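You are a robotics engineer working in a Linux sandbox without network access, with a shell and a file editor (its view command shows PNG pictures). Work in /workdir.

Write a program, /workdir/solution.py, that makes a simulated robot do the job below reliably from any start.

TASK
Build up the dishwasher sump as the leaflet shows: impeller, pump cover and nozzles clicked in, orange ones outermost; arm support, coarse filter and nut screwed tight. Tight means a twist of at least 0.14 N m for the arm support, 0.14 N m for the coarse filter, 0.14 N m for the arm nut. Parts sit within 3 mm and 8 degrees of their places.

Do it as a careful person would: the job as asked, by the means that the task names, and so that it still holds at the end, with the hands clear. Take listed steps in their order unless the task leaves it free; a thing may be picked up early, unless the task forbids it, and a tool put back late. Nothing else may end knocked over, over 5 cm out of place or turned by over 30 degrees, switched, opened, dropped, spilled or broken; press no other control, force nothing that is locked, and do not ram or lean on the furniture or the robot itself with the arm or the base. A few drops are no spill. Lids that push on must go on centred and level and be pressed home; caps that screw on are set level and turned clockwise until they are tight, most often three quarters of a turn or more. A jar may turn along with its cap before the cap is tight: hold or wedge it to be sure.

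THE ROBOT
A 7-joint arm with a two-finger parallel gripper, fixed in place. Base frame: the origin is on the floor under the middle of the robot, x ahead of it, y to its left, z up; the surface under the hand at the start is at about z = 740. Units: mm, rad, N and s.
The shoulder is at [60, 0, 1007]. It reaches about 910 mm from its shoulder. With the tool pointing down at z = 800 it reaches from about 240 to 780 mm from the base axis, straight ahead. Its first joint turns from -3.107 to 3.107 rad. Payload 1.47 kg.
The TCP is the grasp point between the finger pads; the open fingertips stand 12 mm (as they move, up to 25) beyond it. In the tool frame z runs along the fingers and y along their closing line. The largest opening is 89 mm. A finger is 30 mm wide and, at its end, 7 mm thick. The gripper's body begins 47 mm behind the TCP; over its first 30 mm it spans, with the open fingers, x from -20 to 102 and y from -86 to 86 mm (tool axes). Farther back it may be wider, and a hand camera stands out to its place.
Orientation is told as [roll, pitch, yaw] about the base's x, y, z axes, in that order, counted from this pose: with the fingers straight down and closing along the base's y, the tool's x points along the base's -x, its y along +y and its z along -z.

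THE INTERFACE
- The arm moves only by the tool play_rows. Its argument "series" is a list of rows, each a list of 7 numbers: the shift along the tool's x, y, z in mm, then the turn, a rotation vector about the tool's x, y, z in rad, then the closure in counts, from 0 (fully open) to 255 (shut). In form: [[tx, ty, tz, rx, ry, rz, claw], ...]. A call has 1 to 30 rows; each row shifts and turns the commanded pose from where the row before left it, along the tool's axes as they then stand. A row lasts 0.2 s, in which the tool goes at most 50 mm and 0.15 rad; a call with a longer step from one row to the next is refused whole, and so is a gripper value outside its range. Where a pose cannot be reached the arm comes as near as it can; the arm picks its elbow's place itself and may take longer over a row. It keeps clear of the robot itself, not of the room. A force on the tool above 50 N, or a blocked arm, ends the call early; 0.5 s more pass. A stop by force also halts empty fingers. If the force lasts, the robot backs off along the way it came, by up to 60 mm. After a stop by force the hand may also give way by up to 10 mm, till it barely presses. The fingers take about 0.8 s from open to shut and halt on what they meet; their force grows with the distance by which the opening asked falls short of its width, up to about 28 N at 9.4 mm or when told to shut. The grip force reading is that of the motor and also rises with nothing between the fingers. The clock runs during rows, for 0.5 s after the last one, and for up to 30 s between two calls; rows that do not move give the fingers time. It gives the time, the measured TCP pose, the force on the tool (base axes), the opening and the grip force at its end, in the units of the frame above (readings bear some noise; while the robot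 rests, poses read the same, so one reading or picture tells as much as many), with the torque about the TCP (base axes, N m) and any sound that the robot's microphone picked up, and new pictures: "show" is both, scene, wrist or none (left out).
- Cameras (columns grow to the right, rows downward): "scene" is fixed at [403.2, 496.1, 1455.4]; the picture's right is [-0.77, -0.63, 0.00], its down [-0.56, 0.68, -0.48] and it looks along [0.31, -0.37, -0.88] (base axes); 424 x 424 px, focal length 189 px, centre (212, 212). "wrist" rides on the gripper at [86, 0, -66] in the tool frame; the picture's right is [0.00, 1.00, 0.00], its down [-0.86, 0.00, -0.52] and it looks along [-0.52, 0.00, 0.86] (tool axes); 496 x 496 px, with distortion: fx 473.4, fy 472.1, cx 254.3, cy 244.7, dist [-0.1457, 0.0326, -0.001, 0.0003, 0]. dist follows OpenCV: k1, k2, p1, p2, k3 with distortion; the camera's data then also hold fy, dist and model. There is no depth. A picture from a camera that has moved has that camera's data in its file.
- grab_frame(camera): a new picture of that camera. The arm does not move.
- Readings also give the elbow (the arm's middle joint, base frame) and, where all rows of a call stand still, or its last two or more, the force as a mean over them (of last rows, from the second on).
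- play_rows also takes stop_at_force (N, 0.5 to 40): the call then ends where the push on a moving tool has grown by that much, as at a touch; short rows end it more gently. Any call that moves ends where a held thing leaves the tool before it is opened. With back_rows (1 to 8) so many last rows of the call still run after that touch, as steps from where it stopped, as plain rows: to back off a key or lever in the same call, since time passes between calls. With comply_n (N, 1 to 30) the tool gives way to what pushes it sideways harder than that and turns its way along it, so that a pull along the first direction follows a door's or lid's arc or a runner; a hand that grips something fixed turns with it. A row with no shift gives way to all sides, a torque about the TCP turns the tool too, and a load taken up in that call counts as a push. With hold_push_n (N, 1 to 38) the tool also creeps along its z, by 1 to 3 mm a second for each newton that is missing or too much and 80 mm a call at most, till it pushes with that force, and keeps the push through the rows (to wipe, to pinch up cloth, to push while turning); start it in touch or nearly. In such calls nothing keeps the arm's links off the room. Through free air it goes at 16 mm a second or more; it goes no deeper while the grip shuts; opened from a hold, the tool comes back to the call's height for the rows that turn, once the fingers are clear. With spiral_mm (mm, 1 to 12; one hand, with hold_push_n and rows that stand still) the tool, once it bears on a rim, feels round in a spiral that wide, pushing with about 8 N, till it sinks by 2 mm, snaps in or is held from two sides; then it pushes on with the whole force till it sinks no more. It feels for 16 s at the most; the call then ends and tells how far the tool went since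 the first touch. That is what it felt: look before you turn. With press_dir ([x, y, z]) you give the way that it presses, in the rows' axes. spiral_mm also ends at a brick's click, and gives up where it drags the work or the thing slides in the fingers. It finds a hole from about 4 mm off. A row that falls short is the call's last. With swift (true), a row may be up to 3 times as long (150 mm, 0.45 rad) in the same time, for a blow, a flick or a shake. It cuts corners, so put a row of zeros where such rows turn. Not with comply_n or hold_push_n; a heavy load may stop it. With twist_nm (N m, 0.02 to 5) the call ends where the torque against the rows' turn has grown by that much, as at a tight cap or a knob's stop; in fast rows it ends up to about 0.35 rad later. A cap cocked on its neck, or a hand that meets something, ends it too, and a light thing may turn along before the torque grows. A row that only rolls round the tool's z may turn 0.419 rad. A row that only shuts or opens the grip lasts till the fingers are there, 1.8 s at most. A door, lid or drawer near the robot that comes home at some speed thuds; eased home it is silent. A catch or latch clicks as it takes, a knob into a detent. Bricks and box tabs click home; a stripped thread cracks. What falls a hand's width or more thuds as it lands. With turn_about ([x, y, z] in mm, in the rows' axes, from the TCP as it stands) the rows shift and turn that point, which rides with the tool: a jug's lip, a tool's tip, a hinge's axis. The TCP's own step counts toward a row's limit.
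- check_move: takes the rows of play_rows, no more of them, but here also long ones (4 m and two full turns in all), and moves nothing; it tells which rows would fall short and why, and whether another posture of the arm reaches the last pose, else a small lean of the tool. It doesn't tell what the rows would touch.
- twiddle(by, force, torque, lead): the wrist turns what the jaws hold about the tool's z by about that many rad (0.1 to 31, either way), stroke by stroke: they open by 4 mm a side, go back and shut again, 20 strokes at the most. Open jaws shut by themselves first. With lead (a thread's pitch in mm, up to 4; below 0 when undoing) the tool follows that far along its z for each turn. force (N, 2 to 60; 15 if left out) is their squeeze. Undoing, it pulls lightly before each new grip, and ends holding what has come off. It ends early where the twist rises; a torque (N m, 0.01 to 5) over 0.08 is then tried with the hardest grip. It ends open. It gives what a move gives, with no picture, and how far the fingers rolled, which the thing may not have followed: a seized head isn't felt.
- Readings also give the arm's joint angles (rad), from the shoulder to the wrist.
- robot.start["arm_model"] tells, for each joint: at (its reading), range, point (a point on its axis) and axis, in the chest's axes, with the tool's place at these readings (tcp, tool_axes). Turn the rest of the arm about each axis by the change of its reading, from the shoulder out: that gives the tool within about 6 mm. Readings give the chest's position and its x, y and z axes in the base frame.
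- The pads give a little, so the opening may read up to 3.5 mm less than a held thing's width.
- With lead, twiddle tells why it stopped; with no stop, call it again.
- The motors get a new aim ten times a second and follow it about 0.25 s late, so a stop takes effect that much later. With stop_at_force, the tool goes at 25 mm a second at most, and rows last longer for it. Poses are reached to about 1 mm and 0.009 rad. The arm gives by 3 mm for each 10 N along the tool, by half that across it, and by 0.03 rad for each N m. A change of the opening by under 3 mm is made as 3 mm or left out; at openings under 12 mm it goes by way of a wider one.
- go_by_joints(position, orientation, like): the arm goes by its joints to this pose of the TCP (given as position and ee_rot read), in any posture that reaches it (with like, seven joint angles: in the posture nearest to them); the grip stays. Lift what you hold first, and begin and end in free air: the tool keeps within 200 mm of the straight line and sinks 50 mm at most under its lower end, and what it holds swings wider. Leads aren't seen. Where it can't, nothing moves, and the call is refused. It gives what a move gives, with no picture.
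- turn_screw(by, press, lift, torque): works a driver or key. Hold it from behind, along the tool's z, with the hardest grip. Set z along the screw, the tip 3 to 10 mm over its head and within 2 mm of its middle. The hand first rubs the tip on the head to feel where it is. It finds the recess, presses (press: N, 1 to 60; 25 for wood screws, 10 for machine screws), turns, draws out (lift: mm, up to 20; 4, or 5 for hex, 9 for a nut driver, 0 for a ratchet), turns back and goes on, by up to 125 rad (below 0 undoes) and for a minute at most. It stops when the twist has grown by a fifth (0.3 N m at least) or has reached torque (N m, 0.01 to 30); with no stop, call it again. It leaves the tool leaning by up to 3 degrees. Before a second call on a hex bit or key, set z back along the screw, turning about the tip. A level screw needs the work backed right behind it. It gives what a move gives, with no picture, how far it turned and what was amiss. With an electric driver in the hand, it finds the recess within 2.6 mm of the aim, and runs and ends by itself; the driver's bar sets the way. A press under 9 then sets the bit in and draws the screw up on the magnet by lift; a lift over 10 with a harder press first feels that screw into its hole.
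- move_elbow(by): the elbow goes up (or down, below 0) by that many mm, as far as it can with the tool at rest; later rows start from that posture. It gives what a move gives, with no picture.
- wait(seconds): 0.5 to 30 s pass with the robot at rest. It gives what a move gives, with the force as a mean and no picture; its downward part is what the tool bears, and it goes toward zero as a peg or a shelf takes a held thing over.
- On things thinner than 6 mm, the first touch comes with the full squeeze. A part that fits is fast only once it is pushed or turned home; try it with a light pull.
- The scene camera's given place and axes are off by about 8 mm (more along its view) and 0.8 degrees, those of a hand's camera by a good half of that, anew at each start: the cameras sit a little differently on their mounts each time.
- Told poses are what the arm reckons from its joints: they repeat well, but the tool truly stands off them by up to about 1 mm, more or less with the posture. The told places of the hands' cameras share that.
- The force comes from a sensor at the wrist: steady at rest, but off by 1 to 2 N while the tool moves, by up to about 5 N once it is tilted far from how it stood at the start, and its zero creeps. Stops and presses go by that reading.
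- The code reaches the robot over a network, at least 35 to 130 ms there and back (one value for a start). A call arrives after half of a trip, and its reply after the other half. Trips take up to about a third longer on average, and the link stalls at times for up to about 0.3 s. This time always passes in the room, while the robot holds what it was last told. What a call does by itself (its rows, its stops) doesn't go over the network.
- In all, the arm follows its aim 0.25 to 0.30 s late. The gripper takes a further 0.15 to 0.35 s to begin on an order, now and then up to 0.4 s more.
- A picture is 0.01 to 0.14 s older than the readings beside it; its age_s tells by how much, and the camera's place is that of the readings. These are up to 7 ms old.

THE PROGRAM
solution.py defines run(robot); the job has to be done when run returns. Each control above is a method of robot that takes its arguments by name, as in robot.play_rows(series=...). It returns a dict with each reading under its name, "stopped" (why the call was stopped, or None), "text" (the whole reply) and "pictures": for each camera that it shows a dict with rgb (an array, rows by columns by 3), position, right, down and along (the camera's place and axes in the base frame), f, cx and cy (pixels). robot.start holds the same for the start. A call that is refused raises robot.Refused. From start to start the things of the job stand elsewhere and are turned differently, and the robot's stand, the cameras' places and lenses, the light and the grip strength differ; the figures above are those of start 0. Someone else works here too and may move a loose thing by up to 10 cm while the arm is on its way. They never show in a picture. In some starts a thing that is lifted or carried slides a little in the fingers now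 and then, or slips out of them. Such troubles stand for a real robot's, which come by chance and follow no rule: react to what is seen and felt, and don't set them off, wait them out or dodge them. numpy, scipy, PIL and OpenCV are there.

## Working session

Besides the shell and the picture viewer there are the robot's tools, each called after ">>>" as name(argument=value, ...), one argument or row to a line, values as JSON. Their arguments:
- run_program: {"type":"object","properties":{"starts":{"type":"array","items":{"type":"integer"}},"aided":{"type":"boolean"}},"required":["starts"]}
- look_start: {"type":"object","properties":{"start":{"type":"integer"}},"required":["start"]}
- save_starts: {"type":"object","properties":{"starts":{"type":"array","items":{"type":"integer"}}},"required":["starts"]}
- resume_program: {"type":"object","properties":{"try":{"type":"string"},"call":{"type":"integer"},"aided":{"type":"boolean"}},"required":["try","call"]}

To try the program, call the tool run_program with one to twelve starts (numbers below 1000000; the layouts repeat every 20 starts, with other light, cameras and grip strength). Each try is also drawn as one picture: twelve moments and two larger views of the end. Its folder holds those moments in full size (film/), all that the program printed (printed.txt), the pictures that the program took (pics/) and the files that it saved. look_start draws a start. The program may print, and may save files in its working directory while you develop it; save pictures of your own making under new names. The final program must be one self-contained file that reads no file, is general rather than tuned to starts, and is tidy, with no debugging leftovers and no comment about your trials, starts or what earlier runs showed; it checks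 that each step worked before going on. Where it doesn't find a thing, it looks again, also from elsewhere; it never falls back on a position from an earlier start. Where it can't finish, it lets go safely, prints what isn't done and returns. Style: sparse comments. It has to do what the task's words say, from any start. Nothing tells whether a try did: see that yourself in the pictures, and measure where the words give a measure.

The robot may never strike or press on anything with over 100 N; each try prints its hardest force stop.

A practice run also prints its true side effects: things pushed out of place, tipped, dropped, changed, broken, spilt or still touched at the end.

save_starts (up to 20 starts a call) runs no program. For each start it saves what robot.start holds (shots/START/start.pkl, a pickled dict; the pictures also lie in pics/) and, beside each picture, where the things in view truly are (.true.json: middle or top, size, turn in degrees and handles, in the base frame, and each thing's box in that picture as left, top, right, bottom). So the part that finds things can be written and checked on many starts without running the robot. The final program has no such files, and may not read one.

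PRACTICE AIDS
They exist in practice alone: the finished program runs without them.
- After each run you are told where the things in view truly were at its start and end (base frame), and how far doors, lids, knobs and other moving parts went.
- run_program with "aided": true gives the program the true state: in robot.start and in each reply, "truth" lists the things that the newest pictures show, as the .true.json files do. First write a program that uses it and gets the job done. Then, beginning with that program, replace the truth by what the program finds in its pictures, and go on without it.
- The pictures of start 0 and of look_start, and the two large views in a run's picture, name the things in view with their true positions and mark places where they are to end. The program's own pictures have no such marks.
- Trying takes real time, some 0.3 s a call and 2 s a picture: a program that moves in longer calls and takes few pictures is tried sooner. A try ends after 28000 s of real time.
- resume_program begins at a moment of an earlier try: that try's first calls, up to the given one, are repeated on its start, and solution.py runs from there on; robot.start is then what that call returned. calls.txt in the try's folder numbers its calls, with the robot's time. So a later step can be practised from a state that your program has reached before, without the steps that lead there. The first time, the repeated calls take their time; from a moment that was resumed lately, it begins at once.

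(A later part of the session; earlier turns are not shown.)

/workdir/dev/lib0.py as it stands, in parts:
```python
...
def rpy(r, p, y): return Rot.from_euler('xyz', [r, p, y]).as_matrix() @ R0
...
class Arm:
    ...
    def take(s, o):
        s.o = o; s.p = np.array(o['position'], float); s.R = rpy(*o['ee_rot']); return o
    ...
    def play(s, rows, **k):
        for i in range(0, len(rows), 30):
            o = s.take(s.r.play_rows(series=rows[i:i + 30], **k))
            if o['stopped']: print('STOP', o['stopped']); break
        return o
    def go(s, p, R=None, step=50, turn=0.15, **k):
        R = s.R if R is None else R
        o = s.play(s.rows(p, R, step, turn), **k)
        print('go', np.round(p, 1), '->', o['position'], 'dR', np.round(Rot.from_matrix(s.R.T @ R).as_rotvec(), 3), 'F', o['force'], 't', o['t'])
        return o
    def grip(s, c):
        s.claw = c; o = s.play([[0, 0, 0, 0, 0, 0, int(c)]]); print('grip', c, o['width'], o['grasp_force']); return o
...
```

```bash
cd /workdir; ls -R runs/003_start9 | head -80; cat runs/003_start9/calls.txt | head; ls
```

```text
runs/003_start9:
calls.txt
film
film.png
pics
printed.txt
solution.py
v001.pkl
v002.pkl
v003.pkl
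v004.pkl
v005.pkl
v006.pkl
v007.pkl
v008.pkl
v009.pkl
v010.pkl
v011.pkl
v012.pkl
v013.pkl

runs/003_start9/film:
00_0s.png
01_0s.png
02_6s.png
03_6s.png
04_6s.png
05_11s.png
06_11s.png
07_17s.png
08_17s.png
09_17s.png
10_21s.png
11_21s.png

runs/003_start9/pics:
000_scene.json
000_scene.png
000_wrist.json
000_wrist.png
002_wrist.json
002_wrist.png
004_wrist.json
004_wrist.png
007_wrist.json
007_wrist.png
009_wrist.json
009_wrist.png
011_wrist.json
011_wrist.png
014_wrist.json
014_wrist.png
016_wrist.json
016_wrist.png
018_wrist.json
018_wrist.png
020_wrist.json
020_wrist.png
023_wrist.json
023_wrist.png
025_wrist.json
025_wrist.png
027_wrist.json
027_wrist.png
029_wrist.json
029_wrist.png
1 1.2 s play_rows
2 1.3 s grab_frame
3 3.9 s play_rows
4 4.0 s grab_frame
5 5.9 s play_rows
6 6.0 s grab_frame
7 7.1 s play_rows
8 7.2 s grab_frame
9 9.0 s play_rows
10 9.1 s grab_frame
dev
pics
runs
shots
solution.py
start0
tmp
```

```bash
cd /workdir; cat > dev/mont.py <<'EOF'
import sys, cv2, numpy as np, glob
def mont(files, out, cols=4, rot=False, scale=1.0, label=True):
    ims=[]
    for f in files:
        im=cv2.imread(f) if isinstance(f,str) else f
        if rot: im=cv2.rotate(im,cv2.ROTATE_180)
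        if scale!=1: im=cv2.resize(im,None,fx=scale,fy=scale,interpolation=cv2.INTER_CUBIC if scale>1 else cv2.INTER_AREA)
        if label and isinstance(f,str): cv2.putText(im,f.split('/')[-1][:-4],(3,14),0,0.45,(0,255,255),1)
        ims.append(im)
    h=max(i.shape[0] for i in ims); w=max(i.shape[1] for i in ims)
    ims=[cv2.copyMakeBorder(i,0,h-i.shape[0],0,w-i.shape[1],0) for i in ims]
    cols=min(cols,len(ims))
    while len(ims)%cols: ims.append(ims[0]*0)
    cv2.imwrite(out,np.vstack([np.hstack(ims[i:i+cols]) for i in range(0,len(ims),cols)]))
if __name__=='__main__':
    mont(sys.argv[4:],sys.argv[1],int(sys.argv[2]),scale=float(sys.argv[3]))
EOF
python3 -c "
import sys,glob; sys.path.insert(0,'dev')
from mont import mont
f=sorted(glob.glob('runs/003_start9/pics/*wrist.png'))
mont(f[2:],'tmp/a.png',4,True)
mont(f[1:2],'tmp/b.png',1,True,2.5)
"
```

```text
(no output)
```

View /workdir/tmp/a.png

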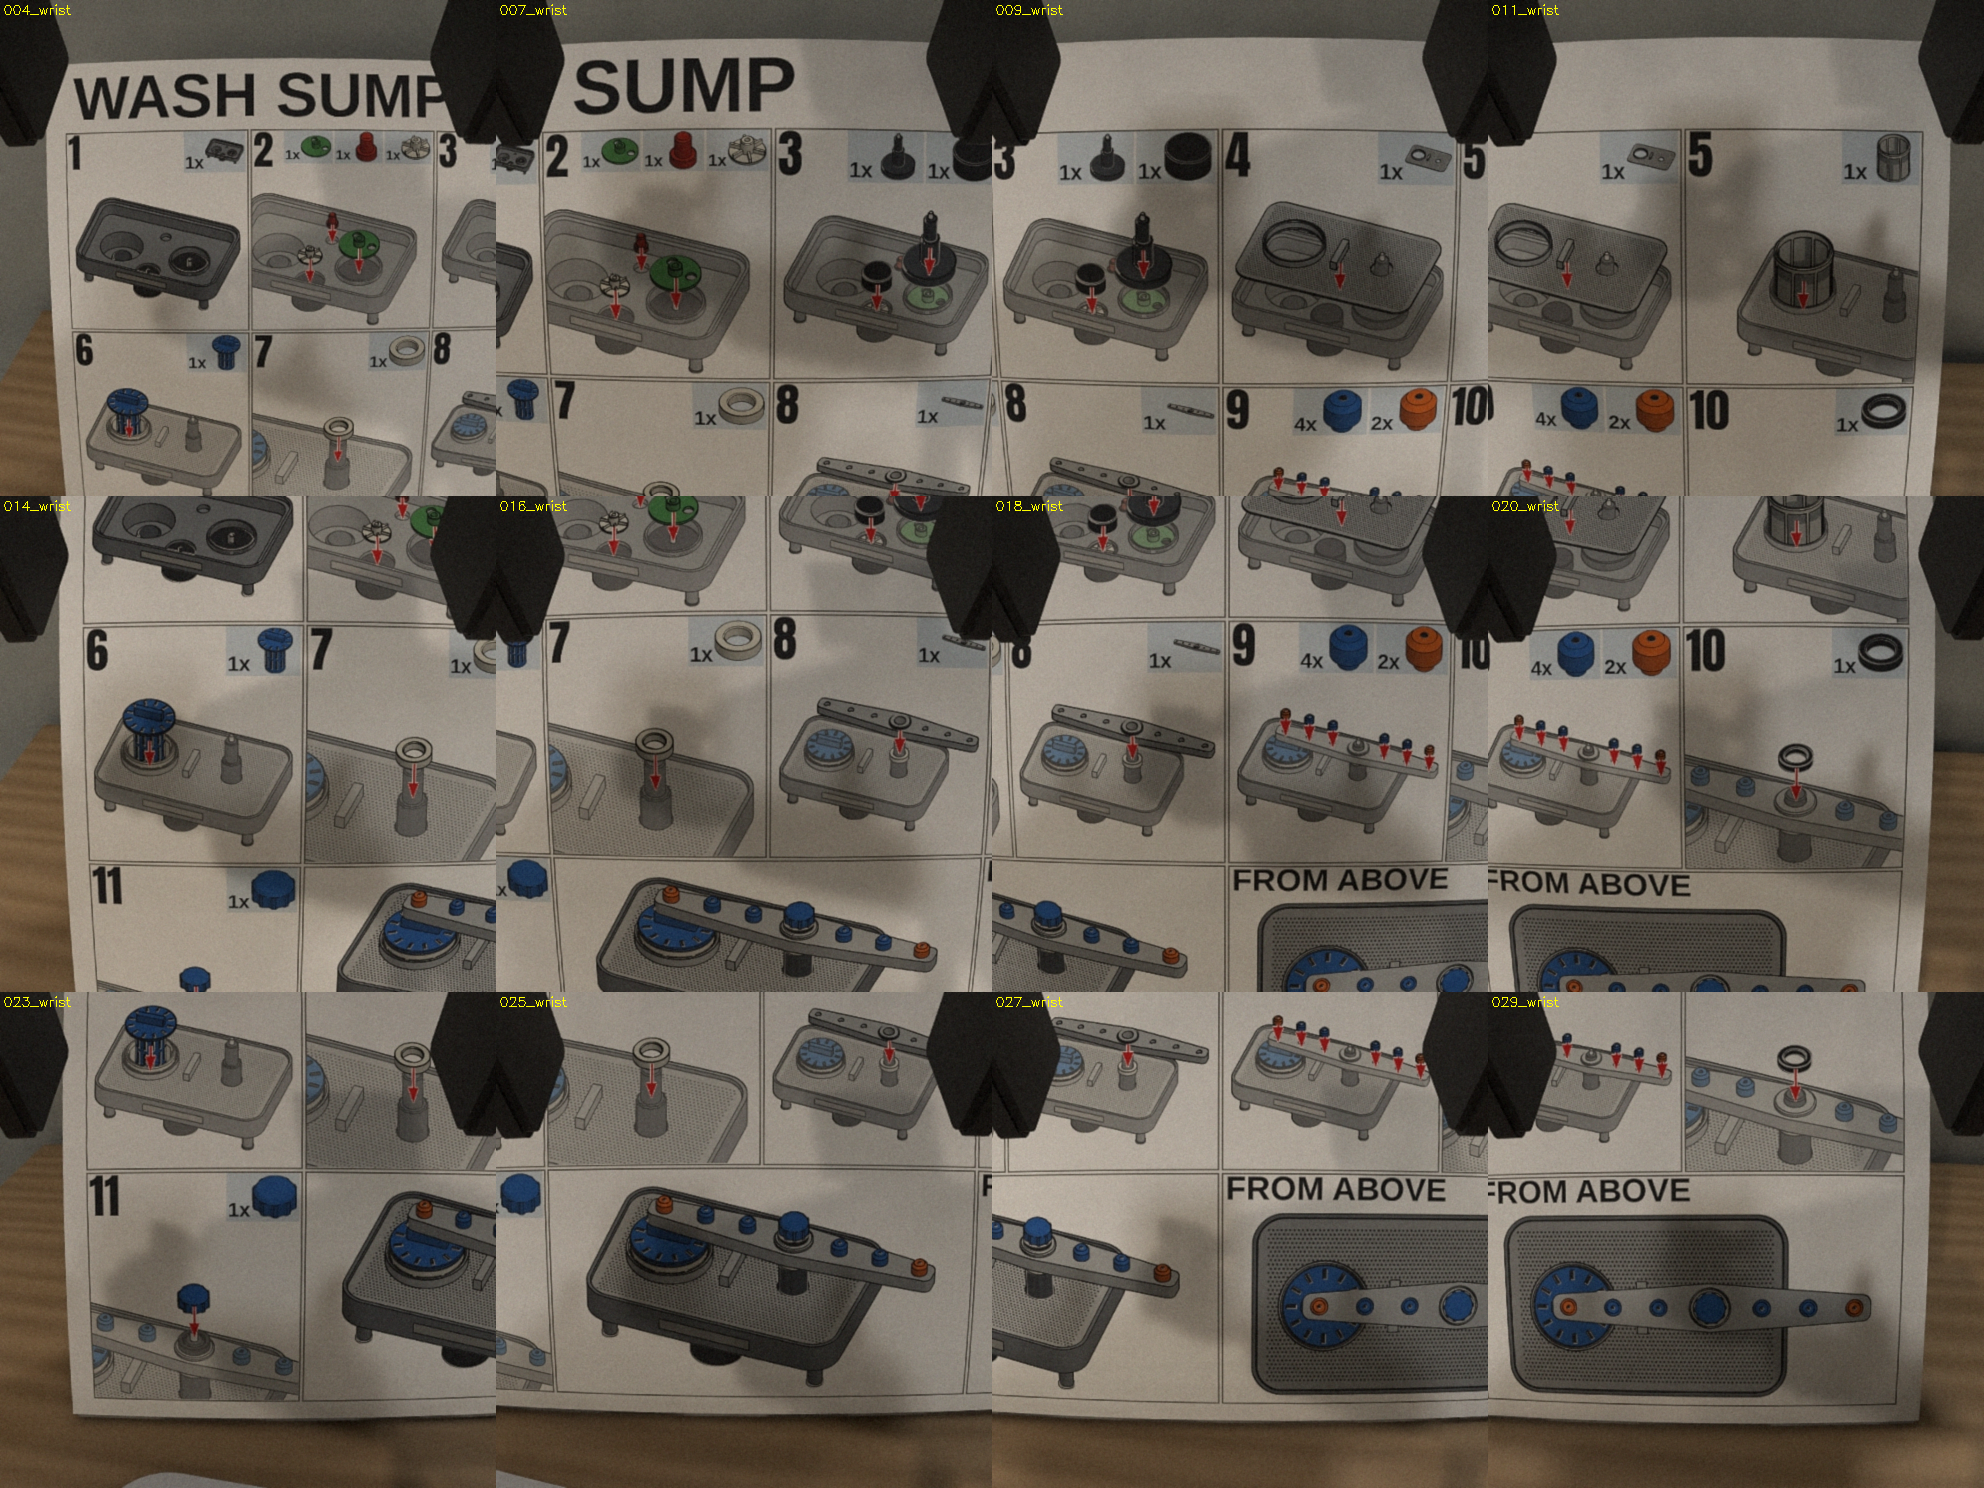

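View /workdir/tmp/b.png

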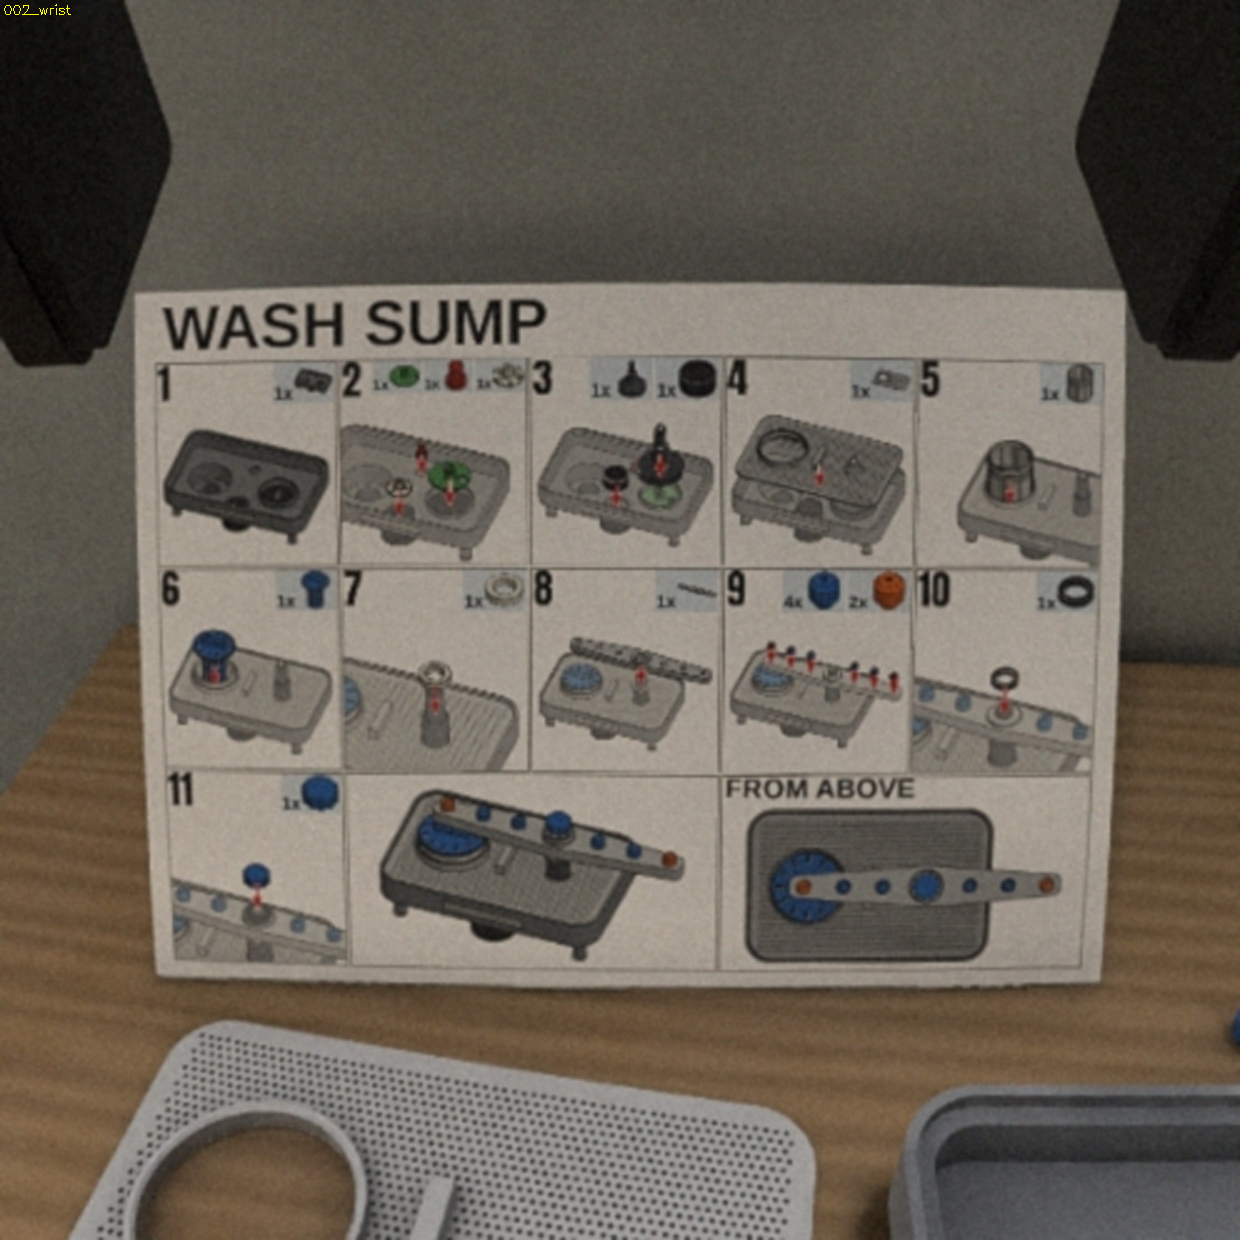

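View /workdir/runs/003_start9/film.png

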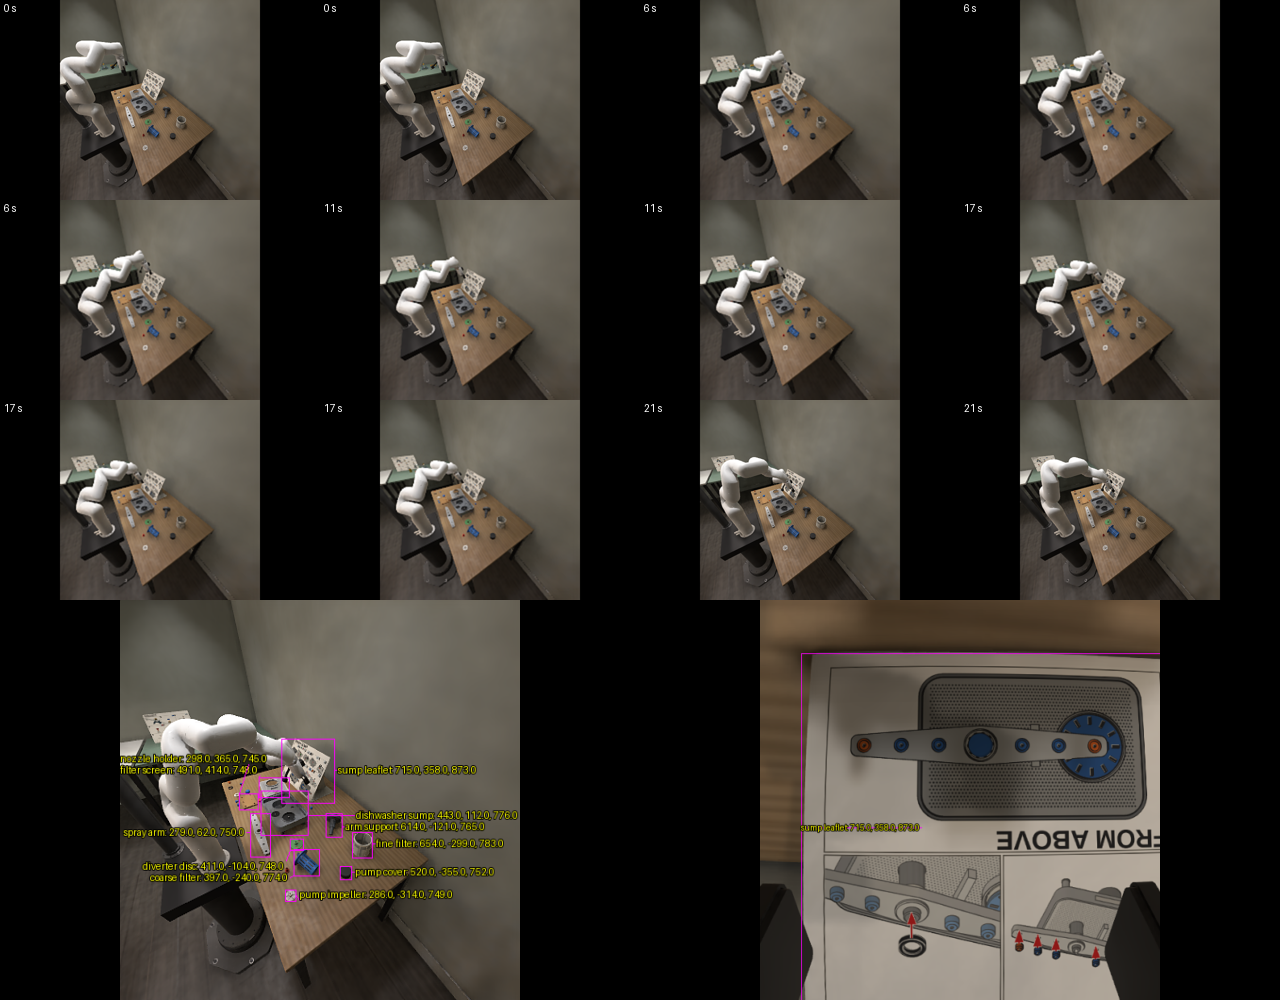

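```bash
cd /workdir; head -c 600 runs/003_start9/printed.txt; python3 -c "
import pickle
d=pickle.load(open('runs/003_start9/v003.pkl','rb'))
print({k:v for k,v in d['pic'].items() if k!='rgb'}); print(d['p'],d['R']); print([t['name'] for t in d['truth']])
import numpy as np
for i in range(1,14):
    d=pickle.load(open('runs/003_start9/v%03d.pkl'%i,'rb')); p=d['pic']; R=d['R']
    print(np.round(R.T@(p['position']-d['p']),2), np.round(R.T@p['along'],4), np.round(R.T@p['right'],4))
"; python3 -c "
from PIL import Image
print(Image.open('/workdir/runs/003_start9/film/05_11s.png').size)"
```

```text
dict_keys(['stopped', 'text', 't', 'position', 'ee_rot', 'force', 'ft_torque', 'width', 'grasp_force', 'joint angles', 'elbow', 'chest position', 'chest axes', 'truth', 'pictures', 'arm_model'])
[{'name': 'dishwasher sump', 'centre': [443.0, 112.0, 776.0], 'size': [280.0, 180.0, 73.0], 'yaw': -89.0, 'tilt': 0, 'foot_top_z': [740.0, 813.0]}, {'name': 'diverter disc', 'centre': [411.0, -104.0, 748.0], 'size': [65.0, 65.0, 16.0], 'yaw': -103.0, 'tilt': 0, 'foot_top_z': [740.0, 756.0]}, {'name': 'filter screen', 'centre': [491.0, 414.0, 748.0], 'size': [270.0, 170.0, 17.0], 'yaw': -96.0, 'tilt': 0{'position': array([ 593.6,  398.5, 1038.6]), 'right': array([-0.0719,  0.9975, -0.0011]), 'down': array([0.5686, 0.0419, 0.8215]), 'along': array([ 0.8195,  0.0585, -0.5702]), 'f': 473.4, 'cx': 254.3, 'cy': 244.7, 'fy': 472.1, 'dist': array([-0.1457,  0.0326, -0.001 ,  0.0003,  0.    ]), 'model': 'radial', 'age_s': 0.049}
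[ 699.7  406.  1014.1] [[-0.91044557 -0.06994285  0.4076725 ]
 [-0.06383549  0.997551    0.02858378]
 [-0.40867334  0.         -0.91268072]]
['dishwasher sump', 'diverter disc', 'filter screen', 'fine filter', 'spray arm', 'pump impeller', 'pump cover', 'arm support', 'coarse filter', 'sump leaflet']
[ 87.17  -0.19 -66.43] [-0.5172  0.0014  0.8558] [ 2.3000e-03  1.0001e+00 -2.0000e-04]
[ 87.52  -0.38 -66.13] [-0.517   0.0014  0.856 ] [ 1.7e-03  1.0e+00 -6.0e-04]
[ 8.706e+01 -6.000e-02 -6.583e+01] [-0.5168  0.001   0.8562] [2.2000e-03 1.0001e+00 2.0000e-04]
[ 8.697e+01  1.000e-02 -6.601e+01] [-0.5164  0.0024  0.8564] [ 0.002   1.0001 -0.0016]
[ 8.735e+01 -6.000e-02 -6.583e+01] [-0.517   0.0021  0.8559] [ 0.002   1.0001 -0.0011]
[ 89.09   1.31 -64.67] [-0.5141  0.003   0.8578] [ 0.0041  1.     -0.001 ]
[ 87.08   0.28 -66.15] [-0.517   0.0012  0.856 ] [ 0.0024  1.     -0.    ]
[ 8.736e+01  1.000e-02 -6.593e+01] [-5.169e-01  4.000e-04  8.560e-01] [0.0023 1.     0.001 ]
[ 86.99   0.18 -66.04] [-5.169e-01  2.000e-04  8.562e-01] [1.4000e-03 1.0001e+00 6.0000e-04]
[ 88.22   0.15 -65.71] [-0.5144  0.0054  0.8576] [ 0.0052  1.     -0.003 ]
[ 86.49  -0.49 -66.33] [-5.161e-01  6.000e-04  8.566e-01] [0.0032 1.     0.0012]
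[ 8.712e+01 -1.000e-02 -6.594e+01] [-0.5168  0.002   0.8561] [ 0.0019  1.     -0.0011]
[ 87.37   0.34 -65.75] [-0.5176  0.0019  0.8555] [ 2.6000e-03  1.0001e+00 -7.0000e-04]
(640, 400)
```

```bash
cd /workdir; cat dev/lib0.py - > solution.py <<'EOF'
def run(robot):
    a = Arm(robot)
    def show(tag): print(tag, a.o['t'], a.o['position'], a.o['ee_rot'], a.o['force'])
    Z = [0,0,0,0,0,0,0]
    a.go([450, 0, 1000], rpy(0,0,0))
    for i in range(4):
        a.play([Z]); show('zero')
    a.play([[10,0,0,0,0,0,0]]); show('x10')
    a.play([[-10,0,0,0,0,0,0]]); show('x-10')
    a.play([Z]); show('zero')
    a.take(robot.wait(seconds=1)); show('wait')
    for i in range(3):
        a.play([[40,0,0,0,0,0,0]]*4); show('x160')
        a.play([[-40,0,0,0,0,0,0]]*4); show('x-160')
    a.take(robot.wait(seconds=0.5)); show('wait')
    a.take(robot.wait(seconds=0.5)); show('wait')
    for i in range(3):
        a.play([[40,0,0,0,0,0,0]]*4+[Z]); show('x160z')
        a.play([[-40,0,0,0,0,0,0]]*4+[Z]); show('x-160z')
    a.take(robot.wait(seconds=0.5)); show('wait')
    for i in range(3):
        a.play([[40,0,0,0,0,0,0]]*4+[Z,Z]); show('x160zz')
        a.play([[-40,0,0,0,0,0,0]]*4+[Z,Z]); show('x-160zz')
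    a.take(robot.wait(seconds=0.5)); show('wait')
    for i in range(4):
        a.play([[0.3,0,0,0,0,0,0]]); show('x.3')
    for i in range(4):
        a.play([[0,0,0,0.002,0,0,0]]); show('rx.002')
    a.play([[20,0,0,0,0,0.4*0.37,0]]*5+[Z]); show('turn+shift')
    for c in (20,40,80,120,160,200,220,240,255,200,100,0):
        a.grip(c); show('grip')
    print(robot.check_move(series=[[0,0,100,0,0,0,0],[-500,0,0,0,0,0,0]]))
    print(robot.check_move(series=[[0,0,100,0,0,0,0],[0,0,0,0,0,5,0]]))
    print(robot.check_move(series=[[0,0,100,0,0,0,0]]))
    print([k for k in dir(robot) if not k.startswith('_')])
    o = robot.play_rows(series=[Z], show='wrist'); print(o.keys(), o['text'])
EOF
```

```text
(no output)
```

>>> run_program(
  starts=[8],
)

```text
start 8: the program ran to its end; ended at 64 s after 56 calls; force stops 0; side effects: none; picture: runs/004_start8/film.png
truly, at the start (base frame, mm): dishwasher sump middle [643.0, 223.0, 776.0], turned -102.0 degrees; check valve middle [403.0, -108.0, 752.0], turned -4.0 degrees; diverter disc middle [635.0, 3.0, 748.0], turned -176.0 degrees; filter screen middle [654.0, 561.0, 748.0], turned -84.0 degrees; fine filter middle [497.0, -3.0, 783.0], turned -25.0 degrees; bearing ring middle [436.0, 577.0, 745.0], turned -121.0 degrees; spray arm middle [387.0, 182.0, 750.0], turned -86.0 degrees; thrust washer middle [515.0, 581.0, 744.0], turned 170.0 degrees; pump impeller middle [399.0, -229.0, 749.0], turned -106.0 degrees; pump cover middle [464.0, -159.0, 752.0], turned 85.0 degrees; arm support middle [767.0, -15.0, 765.0], turned 50.0 degrees; coarse filter middle [702.0, -197.0, 774.0], turned -84.0 degrees; blue nozzle middle [379.0, 557.0, 749.0], turned 115.0 degrees; blue nozzle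 middle [443.0, 695.0, 749.0], turned -178.0 degrees; arm nut middle [356.0, 434.0, 748.0], turned -130.0 degrees
truly, at the end (base frame, mm): dishwasher sump middle [643.0, 223.0, 776.0], turned -102.0 degrees; check valve middle [403.0, -108.0, 752.0], turned -4.0 degrees; diverter disc middle [635.0, 3.0, 748.0], turned -176.0 degrees; filter screen middle [654.0, 561.0, 748.0], turned -84.0 degrees; fine filter middle [497.0, -3.0, 783.0], turned -25.0 degrees; bearing ring middle [436.0, 577.0, 745.0], turned -121.0 degrees; spray arm middle [387.0, 182.0, 750.0], turned -86.0 degrees; thrust washer middle [515.0, 581.0, 744.0], turned 170.0 degrees; pump impeller middle [399.0, -229.0, 749.0], turned -106.0 degrees; pump cover middle [464.0, -159.0, 752.0], turned 85.0 degrees; arm support middle [767.0, -15.0, 765.0], turned 50.0 degrees; coarse filter middle [702.0, -197.0, 774.0], turned -84.0 degrees; orange nozzle middle [500.0, 155.0, 749.0], turned -107.0 degrees; blue nozzle middle [379.0, 557.0, 749.0], turned 115.0 degrees; blue nozzle middle [443.0, 695.0, 749.0], turned -178.0 degrees; arm nut middle [356.0, 434.0, 748.0], turned -130.0 degrees
 120 46.8 0.0
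grip 53.5 [355.0, 28.7, 1000.3] [-0.005, -0.005, -0.738] [0.0, 0.0, 0.0]
grip 160 32.7 0.0
grip 54.6 [355.0, 28.7, 1000.3] [-0.005, -0.005, -0.738] [-0.1, 0.0, 0.1]
grip 200 18.9 0.1
grip 55.8 [355.0, 28.7, 1000.3] [-0.005, -0.005, -0.738] [-0.2, 0.1, 0.1]
grip 220 12.0 0.1
grip 56.7 [355.0, 28.7, 1000.3] [-0.005, -0.005, -0.738] [-0.2, 0.0, 0.1]
grip 240 6.0 0.1
grip 57.9 [355.0, 28.7, 1000.3] [-0.005, -0.005, -0.738] [-0.2, 0.0, 0.1]
grip 255 0.0 22.2
grip 59.0 [355.0, 28.7, 1000.3] [-0.005, -0.005, -0.738] [-0.1, 0.1, 0.1]
grip 200 18.9 0.0
grip 60.4 [355.0, 28.7, 1000.3] [-0.005, -0.005, -0.738] [-0.2, 0.0, 0.1]
grip 100 54.0 0.1
grip 61.9 [355.0, 28.7, 1000.3] [-0.005, -0.005, -0.738] [-0.1, 0.0, 0.2]
grip 0 88.8 0.0
grip 63.2 [355.0, 28.7, 1000.3] [-0.005, -0.005, -0.738] [-0.1, 0.0, 0.1]
{'stopped': None, 'text': 'would fall short: row 2 (row 2: joint 1, 7 at its end (1 is at the shoulder); short by 51.0 mm and 0.0 rad; no clear posture reaches the last pose from here; it does with the tool turned by [0.017, -0.524, 0.0] rad about the base axes)', 'would fall short': 'row 2 (row 2: joint 1, 7 at its end (1 is at the shoulder); short by 51.0 mm and 0.0 rad; no clear posture reaches the last pose from here; it does with the tool turned by [0.017, -0.524, 0.0] rad about the base axes)', 'pictures': {}}
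{'stopped': None, 'text': 'would fall short: row 2 (row 2: joint 2, 7 at its end (1 is at the shoulder); short by 2.0 mm and 4.765 rad; another posture of the arm reaches the last pose)', 'would fall short': 'row 2 (row 2: joint 2, 7 at its end (1 is at the shoulder); short by 2.0 mm and 4.765 rad; another posture of the arm reaches the last pose)', 'pictures': {}}
{'stopped': None, 'text': 'every row is in reach', 'every row is in reach': '', 'pictures': {}}
['Refused', 'start']
dict_keys(['stopped', 'text', 't', 'position', 'ee_rot', 'force', 'mean force', 'ft_torque', 'width', 'grasp_force', 'joint angles', 'elbow', "joints allow a turn about the tool's z of", 'chest position', 'chest axes', 'pictures']) t: 64.1
position: [355.0, 28.7, 1000.3]
ee_rot: [-0.005, -0.005, -0.738]
force: [-0.1, 0.0, 0.2]
mean force: [-0.1, -0.02, 0.18]
ft_torque: [0.01, -0.02, 0.01]
width: 88.8
grasp_force: 0.0
joint angles: [-1.449, -1.415, 0.843, 2.393, 0.894, 1.906, 3.0]
elbow: [64.1, 286.9, 1086.9]
joints allow a turn about the tool's z of: [0.524, -1.047]
chest position: [-0.0, 0.2, 1007.0]
chest axes: [[1.0, 0.0, 0.0], [0.0, 1.0, 0.0], [0.0, 0.0, 1.0]]
```

```bash
cd /workdir; head -48 runs/004_start8/printed.txt | cut -c1-130
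```

```text
go [ 450    0 1000] -> [449.8, 0.5, 1000.2] dR [-0.002 -0.    -0.002] F [0.1, 0.4, 0.1] t 1.1
zero 1.9 [449.8, 0.2, 1000.3] [0.0, 0.0, 0.0] [0.1, 0.2, 0.0]
zero 2.6 [449.9, 0.2, 1000.3] [0.0, 0.0, 0.0] [0.0, 0.3, 0.1]
zero 3.4 [449.9, 0.2, 1000.3] [0.0, 0.0, 0.0] [0.0, 0.2, 0.2]
zero 4.1 [449.9, 0.2, 1000.3] [0.0, 0.0, 0.0] [0.0, 0.2, 0.2]
x10 4.9 [439.7, 0.2, 1000.6] [0.0, -0.001, 0.0] [0.1, 0.2, 0.3]
x-10 5.6 [450.4, -0.3, 999.9] [0.0, 0.002, 0.0] [0.4, -0.2, 0.3]
zero 6.4 [450.3, -0.2, 1000.0] [0.0, 0.0, 0.0] [0.4, -0.1, 0.4]
wait 7.9 [450.3, -0.2, 1000.0] [0.0, 0.0, 0.0] [0.4, -0.1, 0.3]
x160 10.3 [290.2, 0.7, 1000.1] [0.0, -0.007, 0.0] [0.0, 0.3, 0.1]
x-160 11.6 [450.5, -0.3, 1000.0] [0.002, 0.004, 0.0] [0.2, -0.1, 0.0]
x160 13.0 [289.7, 0.2, 1000.2] [0.002, -0.007, 0.0] [0.0, -0.1, 0.1]
x-160 14.3 [449.9, 0.2, 999.8] [0.002, 0.005, 0.0] [0.3, 0.1, 0.0]
x160 15.8 [290.3, -0.0, 1000.2] [0.002, -0.004, 0.0] [0.0, 0.1, 0.2]
x-160 17.2 [450.4, 0.6, 999.8] [0.002, 0.005, 0.0] [0.6, 0.2, 0.1]
wait 18.2 [449.9, 0.6, 1000.0] [0.0, 0.0, 0.0] [0.3, 0.1, 0.2]
wait 19.2 [449.9, 0.6, 1000.0] [0.0, 0.0, 0.0] [0.3, 0.1, 0.2]
x160z 20.8 [289.4, 0.1, 1000.0] [0.0, -0.002, 0.0] [0.3, -0.1, 0.0]
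x-160z 22.4 [450.1, 0.3, 1000.1] [0.002, 0.002, 0.0] [-0.1, 0.1, 0.6]
x160z 23.9 [290.0, 0.5, 999.8] [0.002, -0.002, 0.0] [0.4, -0.1, -0.1]
x-160z 25.4 [450.0, -0.1, 1000.2] [0.0, 0.002, 0.0] [0.1, 0.1, 0.3]
x160z 27.0 [290.1, 0.7, 1000.2] [0.002, -0.002, 0.0] [-0.2, 0.3, 0.0]
x-160z 28.6 [450.3, -0.3, 1000.6] [0.002, 0.0, 0.0] [0.4, 0.1, 0.0]
wait 29.6 [449.9, -0.4, 1000.5] [0.0, 0.0, 0.0] [0.4, 0.0, 0.0]
x160zz 31.3 [290.2, -0.0, 1000.1] [0.0, 0.0, 0.0] [0.2, 0.0, 0.0]
x-160zz 33.1 [450.2, 0.4, 1000.3] [0.0, 0.0, 0.0] [0.1, -0.1, 0.1]
x160zz 34.8 [289.7, 0.7, 1000.1] [0.0, 0.0, 0.0] [0.4, 0.1, -0.2]
x-160zz 36.6 [450.0, 0.1, 1000.0] [0.002, 0.0, 0.0] [0.1, 0.4, 0.1]
x160zz 38.3 [289.9, 0.1, 1000.0] [0.0, 0.0, 0.0] [0.2, -0.1, -0.1]
x-160zz 40.1 [450.3, 0.6, 1000.1] [0.002, 0.0, 0.0] [0.0, 0.1, -0.2]
wait 41.1 [450.2, 0.5, 1000.0] [0.0, 0.0, 0.0] [0.1, 0.0, -0.1]
x.3 41.9 [450.2, 0.5, 1000.1] [0.0, 0.0, 0.0] [0.1, 0.1, -0.1]
x.3 42.6 [450.2, 0.5, 1000.1] [0.0, 0.0, 0.0] [0.1, 0.0, -0.1]
x.3 43.4 [448.6, -0.0, 1000.1] [0.0, 0.0, 0.0] [0.1, 0.1, -0.2]
x.3 44.1 [448.6, -0.0, 1000.1] [0.0, 0.0, 0.0] [0.1, 0.0, 0.0]
rx.002 44.9 [448.6, -0.0, 1000.0] [0.0, 0.0, 0.0] [0.1, 0.1, -0.1]
rx.002 45.6 [448.6, -0.0, 1000.1] [0.0, 0.0, 0.0] [0.1, 0.1, 0.0]
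rx.002 46.4 [448.6, -0.0, 1000.1] [0.0, 0.0, 0.0] [0.0, 0.0, -0.1]
rx.002 47.1 [448.6, 0.1, 1000.0] [-0.007, 0.006, 0.0] [-0.2, 0.3, 0.0]
turn+shift 48.9 [355.0, 28.8, 1000.4] [-0.005, -0.005, -0.738] [-0.1, 0.0, 0.1]
grip 20 81.9 0.0
grip 50.0 [355.0, 28.7, 1000.3] [-0.005, -0.005, -0.738] [-0.1, 0.2, 0.1]
grip 40 74.7 0.1
grip 51.2 [355.0, 28.7, 1000.3] [-0.005, -0.005, -0.738] [-0.2, 0.0, 0.1]
grip 80 60.9 0.2
grip 52.3 [355.0, 28.7, 1000.3] [-0.005, -0.005, -0.738] [-0.1, 0.0, 0.1]
grip 120 46.8 0.0
grip 53.5 [355.0, 28.7, 1000.3] [-0.005, -0.005, -0.738] [0.0, 0.0, 0.0]
```

```bash
cd /workdir
cat > dev/lib1.py <<'EOF'
import numpy as np, cv2, pickle, json, time
from scipy.spatial.transform import Rotation as Rot
DOWN = np.diag([-1.0, 1.0, -1.0])
UP = np.array([0, 0, 1.0])
def rv(v): return Rot.from_rotvec(v).as_matrix()
def rz(a): return rv([0, 0, a])
def wrap(a): return (a + np.pi) % (2 * np.pi) - np.pi
def flat(a): return np.array([np.cos(a), np.sin(a), 0.0])
def log(R): return Rot.from_matrix(R).as_rotvec()
def hand(heading, lean=0.0, toward=0.0):
    return rv(-lean * flat(toward + np.pi / 2)) @ rz(heading - np.pi) @ DOWN
def split(R):
    ax = np.cross(-UP, R[:, 2]); s = np.linalg.norm(ax)
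    w = ax / s * np.arctan2(s, -R[2, 2]) if s > 1e-9 else np.zeros(3)
    x = rv(-w) @ R[:, 0]
    return np.arctan2(x[1], x[0]), w
CAM_P = np.array([86., 0, -66])
CAM_R = np.array([[0, 1, 0], [-0.855, 0, -0.5186], [-0.5186, 0, 0.855]]).T
class Arm:
    def __init__(s, robot):
        s.r = robot; s.claw = 0; s.take(robot.start); s.n = 0; s.sync()
        s.base = np.array(robot.start['chest position']) + robot.start['arm_model']['point'][0]
        s.truth = {}
    def take(s, o):
        s.o = o; s.mp = np.array(o['position'], float); s.mR = Rot.from_euler('xyz', o['ee_rot']).as_matrix() @ DOWN; s.q = np.array(o['joint angles']); return o
    def sync(s): s.p, s.R = s.mp.copy(), s.mR.copy()
    def polar(s, p): d = p - s.base; return np.hypot(d[0], d[1]), np.arctan2(d[1], d[0])
    def at(s, r, b, z): return np.array([s.base[0] + r * np.cos(b), s.base[1] + r * np.sin(b), z])
    def path(s, p, R, step=50, turn=0.15):
        (r0, b0), (r1, b1) = s.polar(s.p), s.polar(p)
        (h0, w0), (h1, w1) = split(s.R), split(R)
        k = s.q[0] + s.q[2] * np.cos(s.q[1]) - s.q[6] - b0
        a0 = k + wrap(h0 - b0 - k); a1 = wrap(h1 - b1)
        def pose(t):
            b = b0 + (b1 - b0) * t
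            x = s.at(r0 + (r1 - r0) * t, b, s.p[2] + (p[2] - s.p[2]) * t) if abs(b1 - b0) > 0.4 else s.p + (p - s.p) * t
            return x, rv(w0 + (w1 - w0) * t) @ hand(b + a0 + (a1 - a0) * t)
        n = 1
        while True:
            P = [pose(i / n) for i in range(n + 1)]
            rows = [[*map(float, A.T @ (y - x)), *map(float, log(A.T @ B)), int(s.claw)] for (x, A), (y, B) in zip(P, P[1:])]
            a = np.array(rows); m = max(np.linalg.norm(a[:, :3], axis=1).max() / step, np.linalg.norm(a[:, 3:6], axis=1).max() / turn, abs(a1 - a0 + b1 - b0) / n / turn)
            if m < 0.999: return rows
            n = max(n + 1, int(n * m))
    def play(s, rows, **k):
        for i in range(0, len(rows), 30):
            o = s.take(s.r.play_rows(series=rows[i:i + 30], **k))
            for r in rows[i:i + 30]:
                s.p = s.p + s.R @ r[:3]; s.R = s.R @ rv(r[3:6])
            if o['stopped']: print('STOP', o['stopped']); s.sync(); break
        if np.linalg.norm(s.p - s.mp) > 4 or np.linalg.norm(log(s.R.T @ s.mR)) > 0.03: print('SHORT', np.round(s.mp - s.p, 1), o['text'][:300]); s.sync()
        return o
    def still(s, n=2): return [[0, 0, 0, 0, 0, 0, int(s.claw)]] * n
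    def go(s, p, R=None, step=50, turn=0.15, **k):
        R = s.R if R is None else R; p = np.array(p, float)
        o = s.play(s.path(p, R, step, turn) + s.still(), **k)
        print('go', np.round(p, 1), 'err', np.round(s.mp - p, 1), np.round(log(s.mR.T @ R), 3), 'F', o['force'], 't', o['t'], 'q', o['joint angles'])
        return o
    def grip(s, c):
        s.claw = c; o = s.play([[0, 0, 0, 0, 0, 0, int(c)]]); print('grip', c, o['width'], o['grasp_force']); return o
    def look(s, target, R, dist, name=None):
        along = R @ CAM_R[:, 2]; cam = np.asarray(target, float) - along * dist
        s.go(cam - R @ CAM_P, R)
        return s.snap(name)
    def snap(s, name=None):
        o = s.r.grab_frame(camera='wrist'); s.n += 1
        pic = o['pictures']['wrist']
        for t in o.get('truth') or []: s.truth[(t['name'], tuple(t['centre']))] = t
        pickle.dump(dict(pic=pic, p=s.mp, R=s.mR, q=s.q, width=s.o['width'], truth=o.get('truth')), open('%s.pkl' % (name or 'v%03d' % s.n), 'wb'))
        return o
    def survey(s):
        s.go(s.p + [0, 0, max(0, 1120 - s.p[2])])
        for r, bs in ((370, (-55, -15, 25, 65, 100)), (690, (100, 74, 48, 22, -4, -30, -56))):
            for b in np.radians(bs):
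                s.look(s.at(r, b, 740), hand(b, 0.545, b), 490)
        json.dump(list(s.truth.values()), open('truth.json', 'w'))
EOF
cat dev/lib1.py - > solution.py <<'EOF'
def run(robot):
    a = Arm(robot)
    a.survey()
EOF
```

```text
(no output)
```

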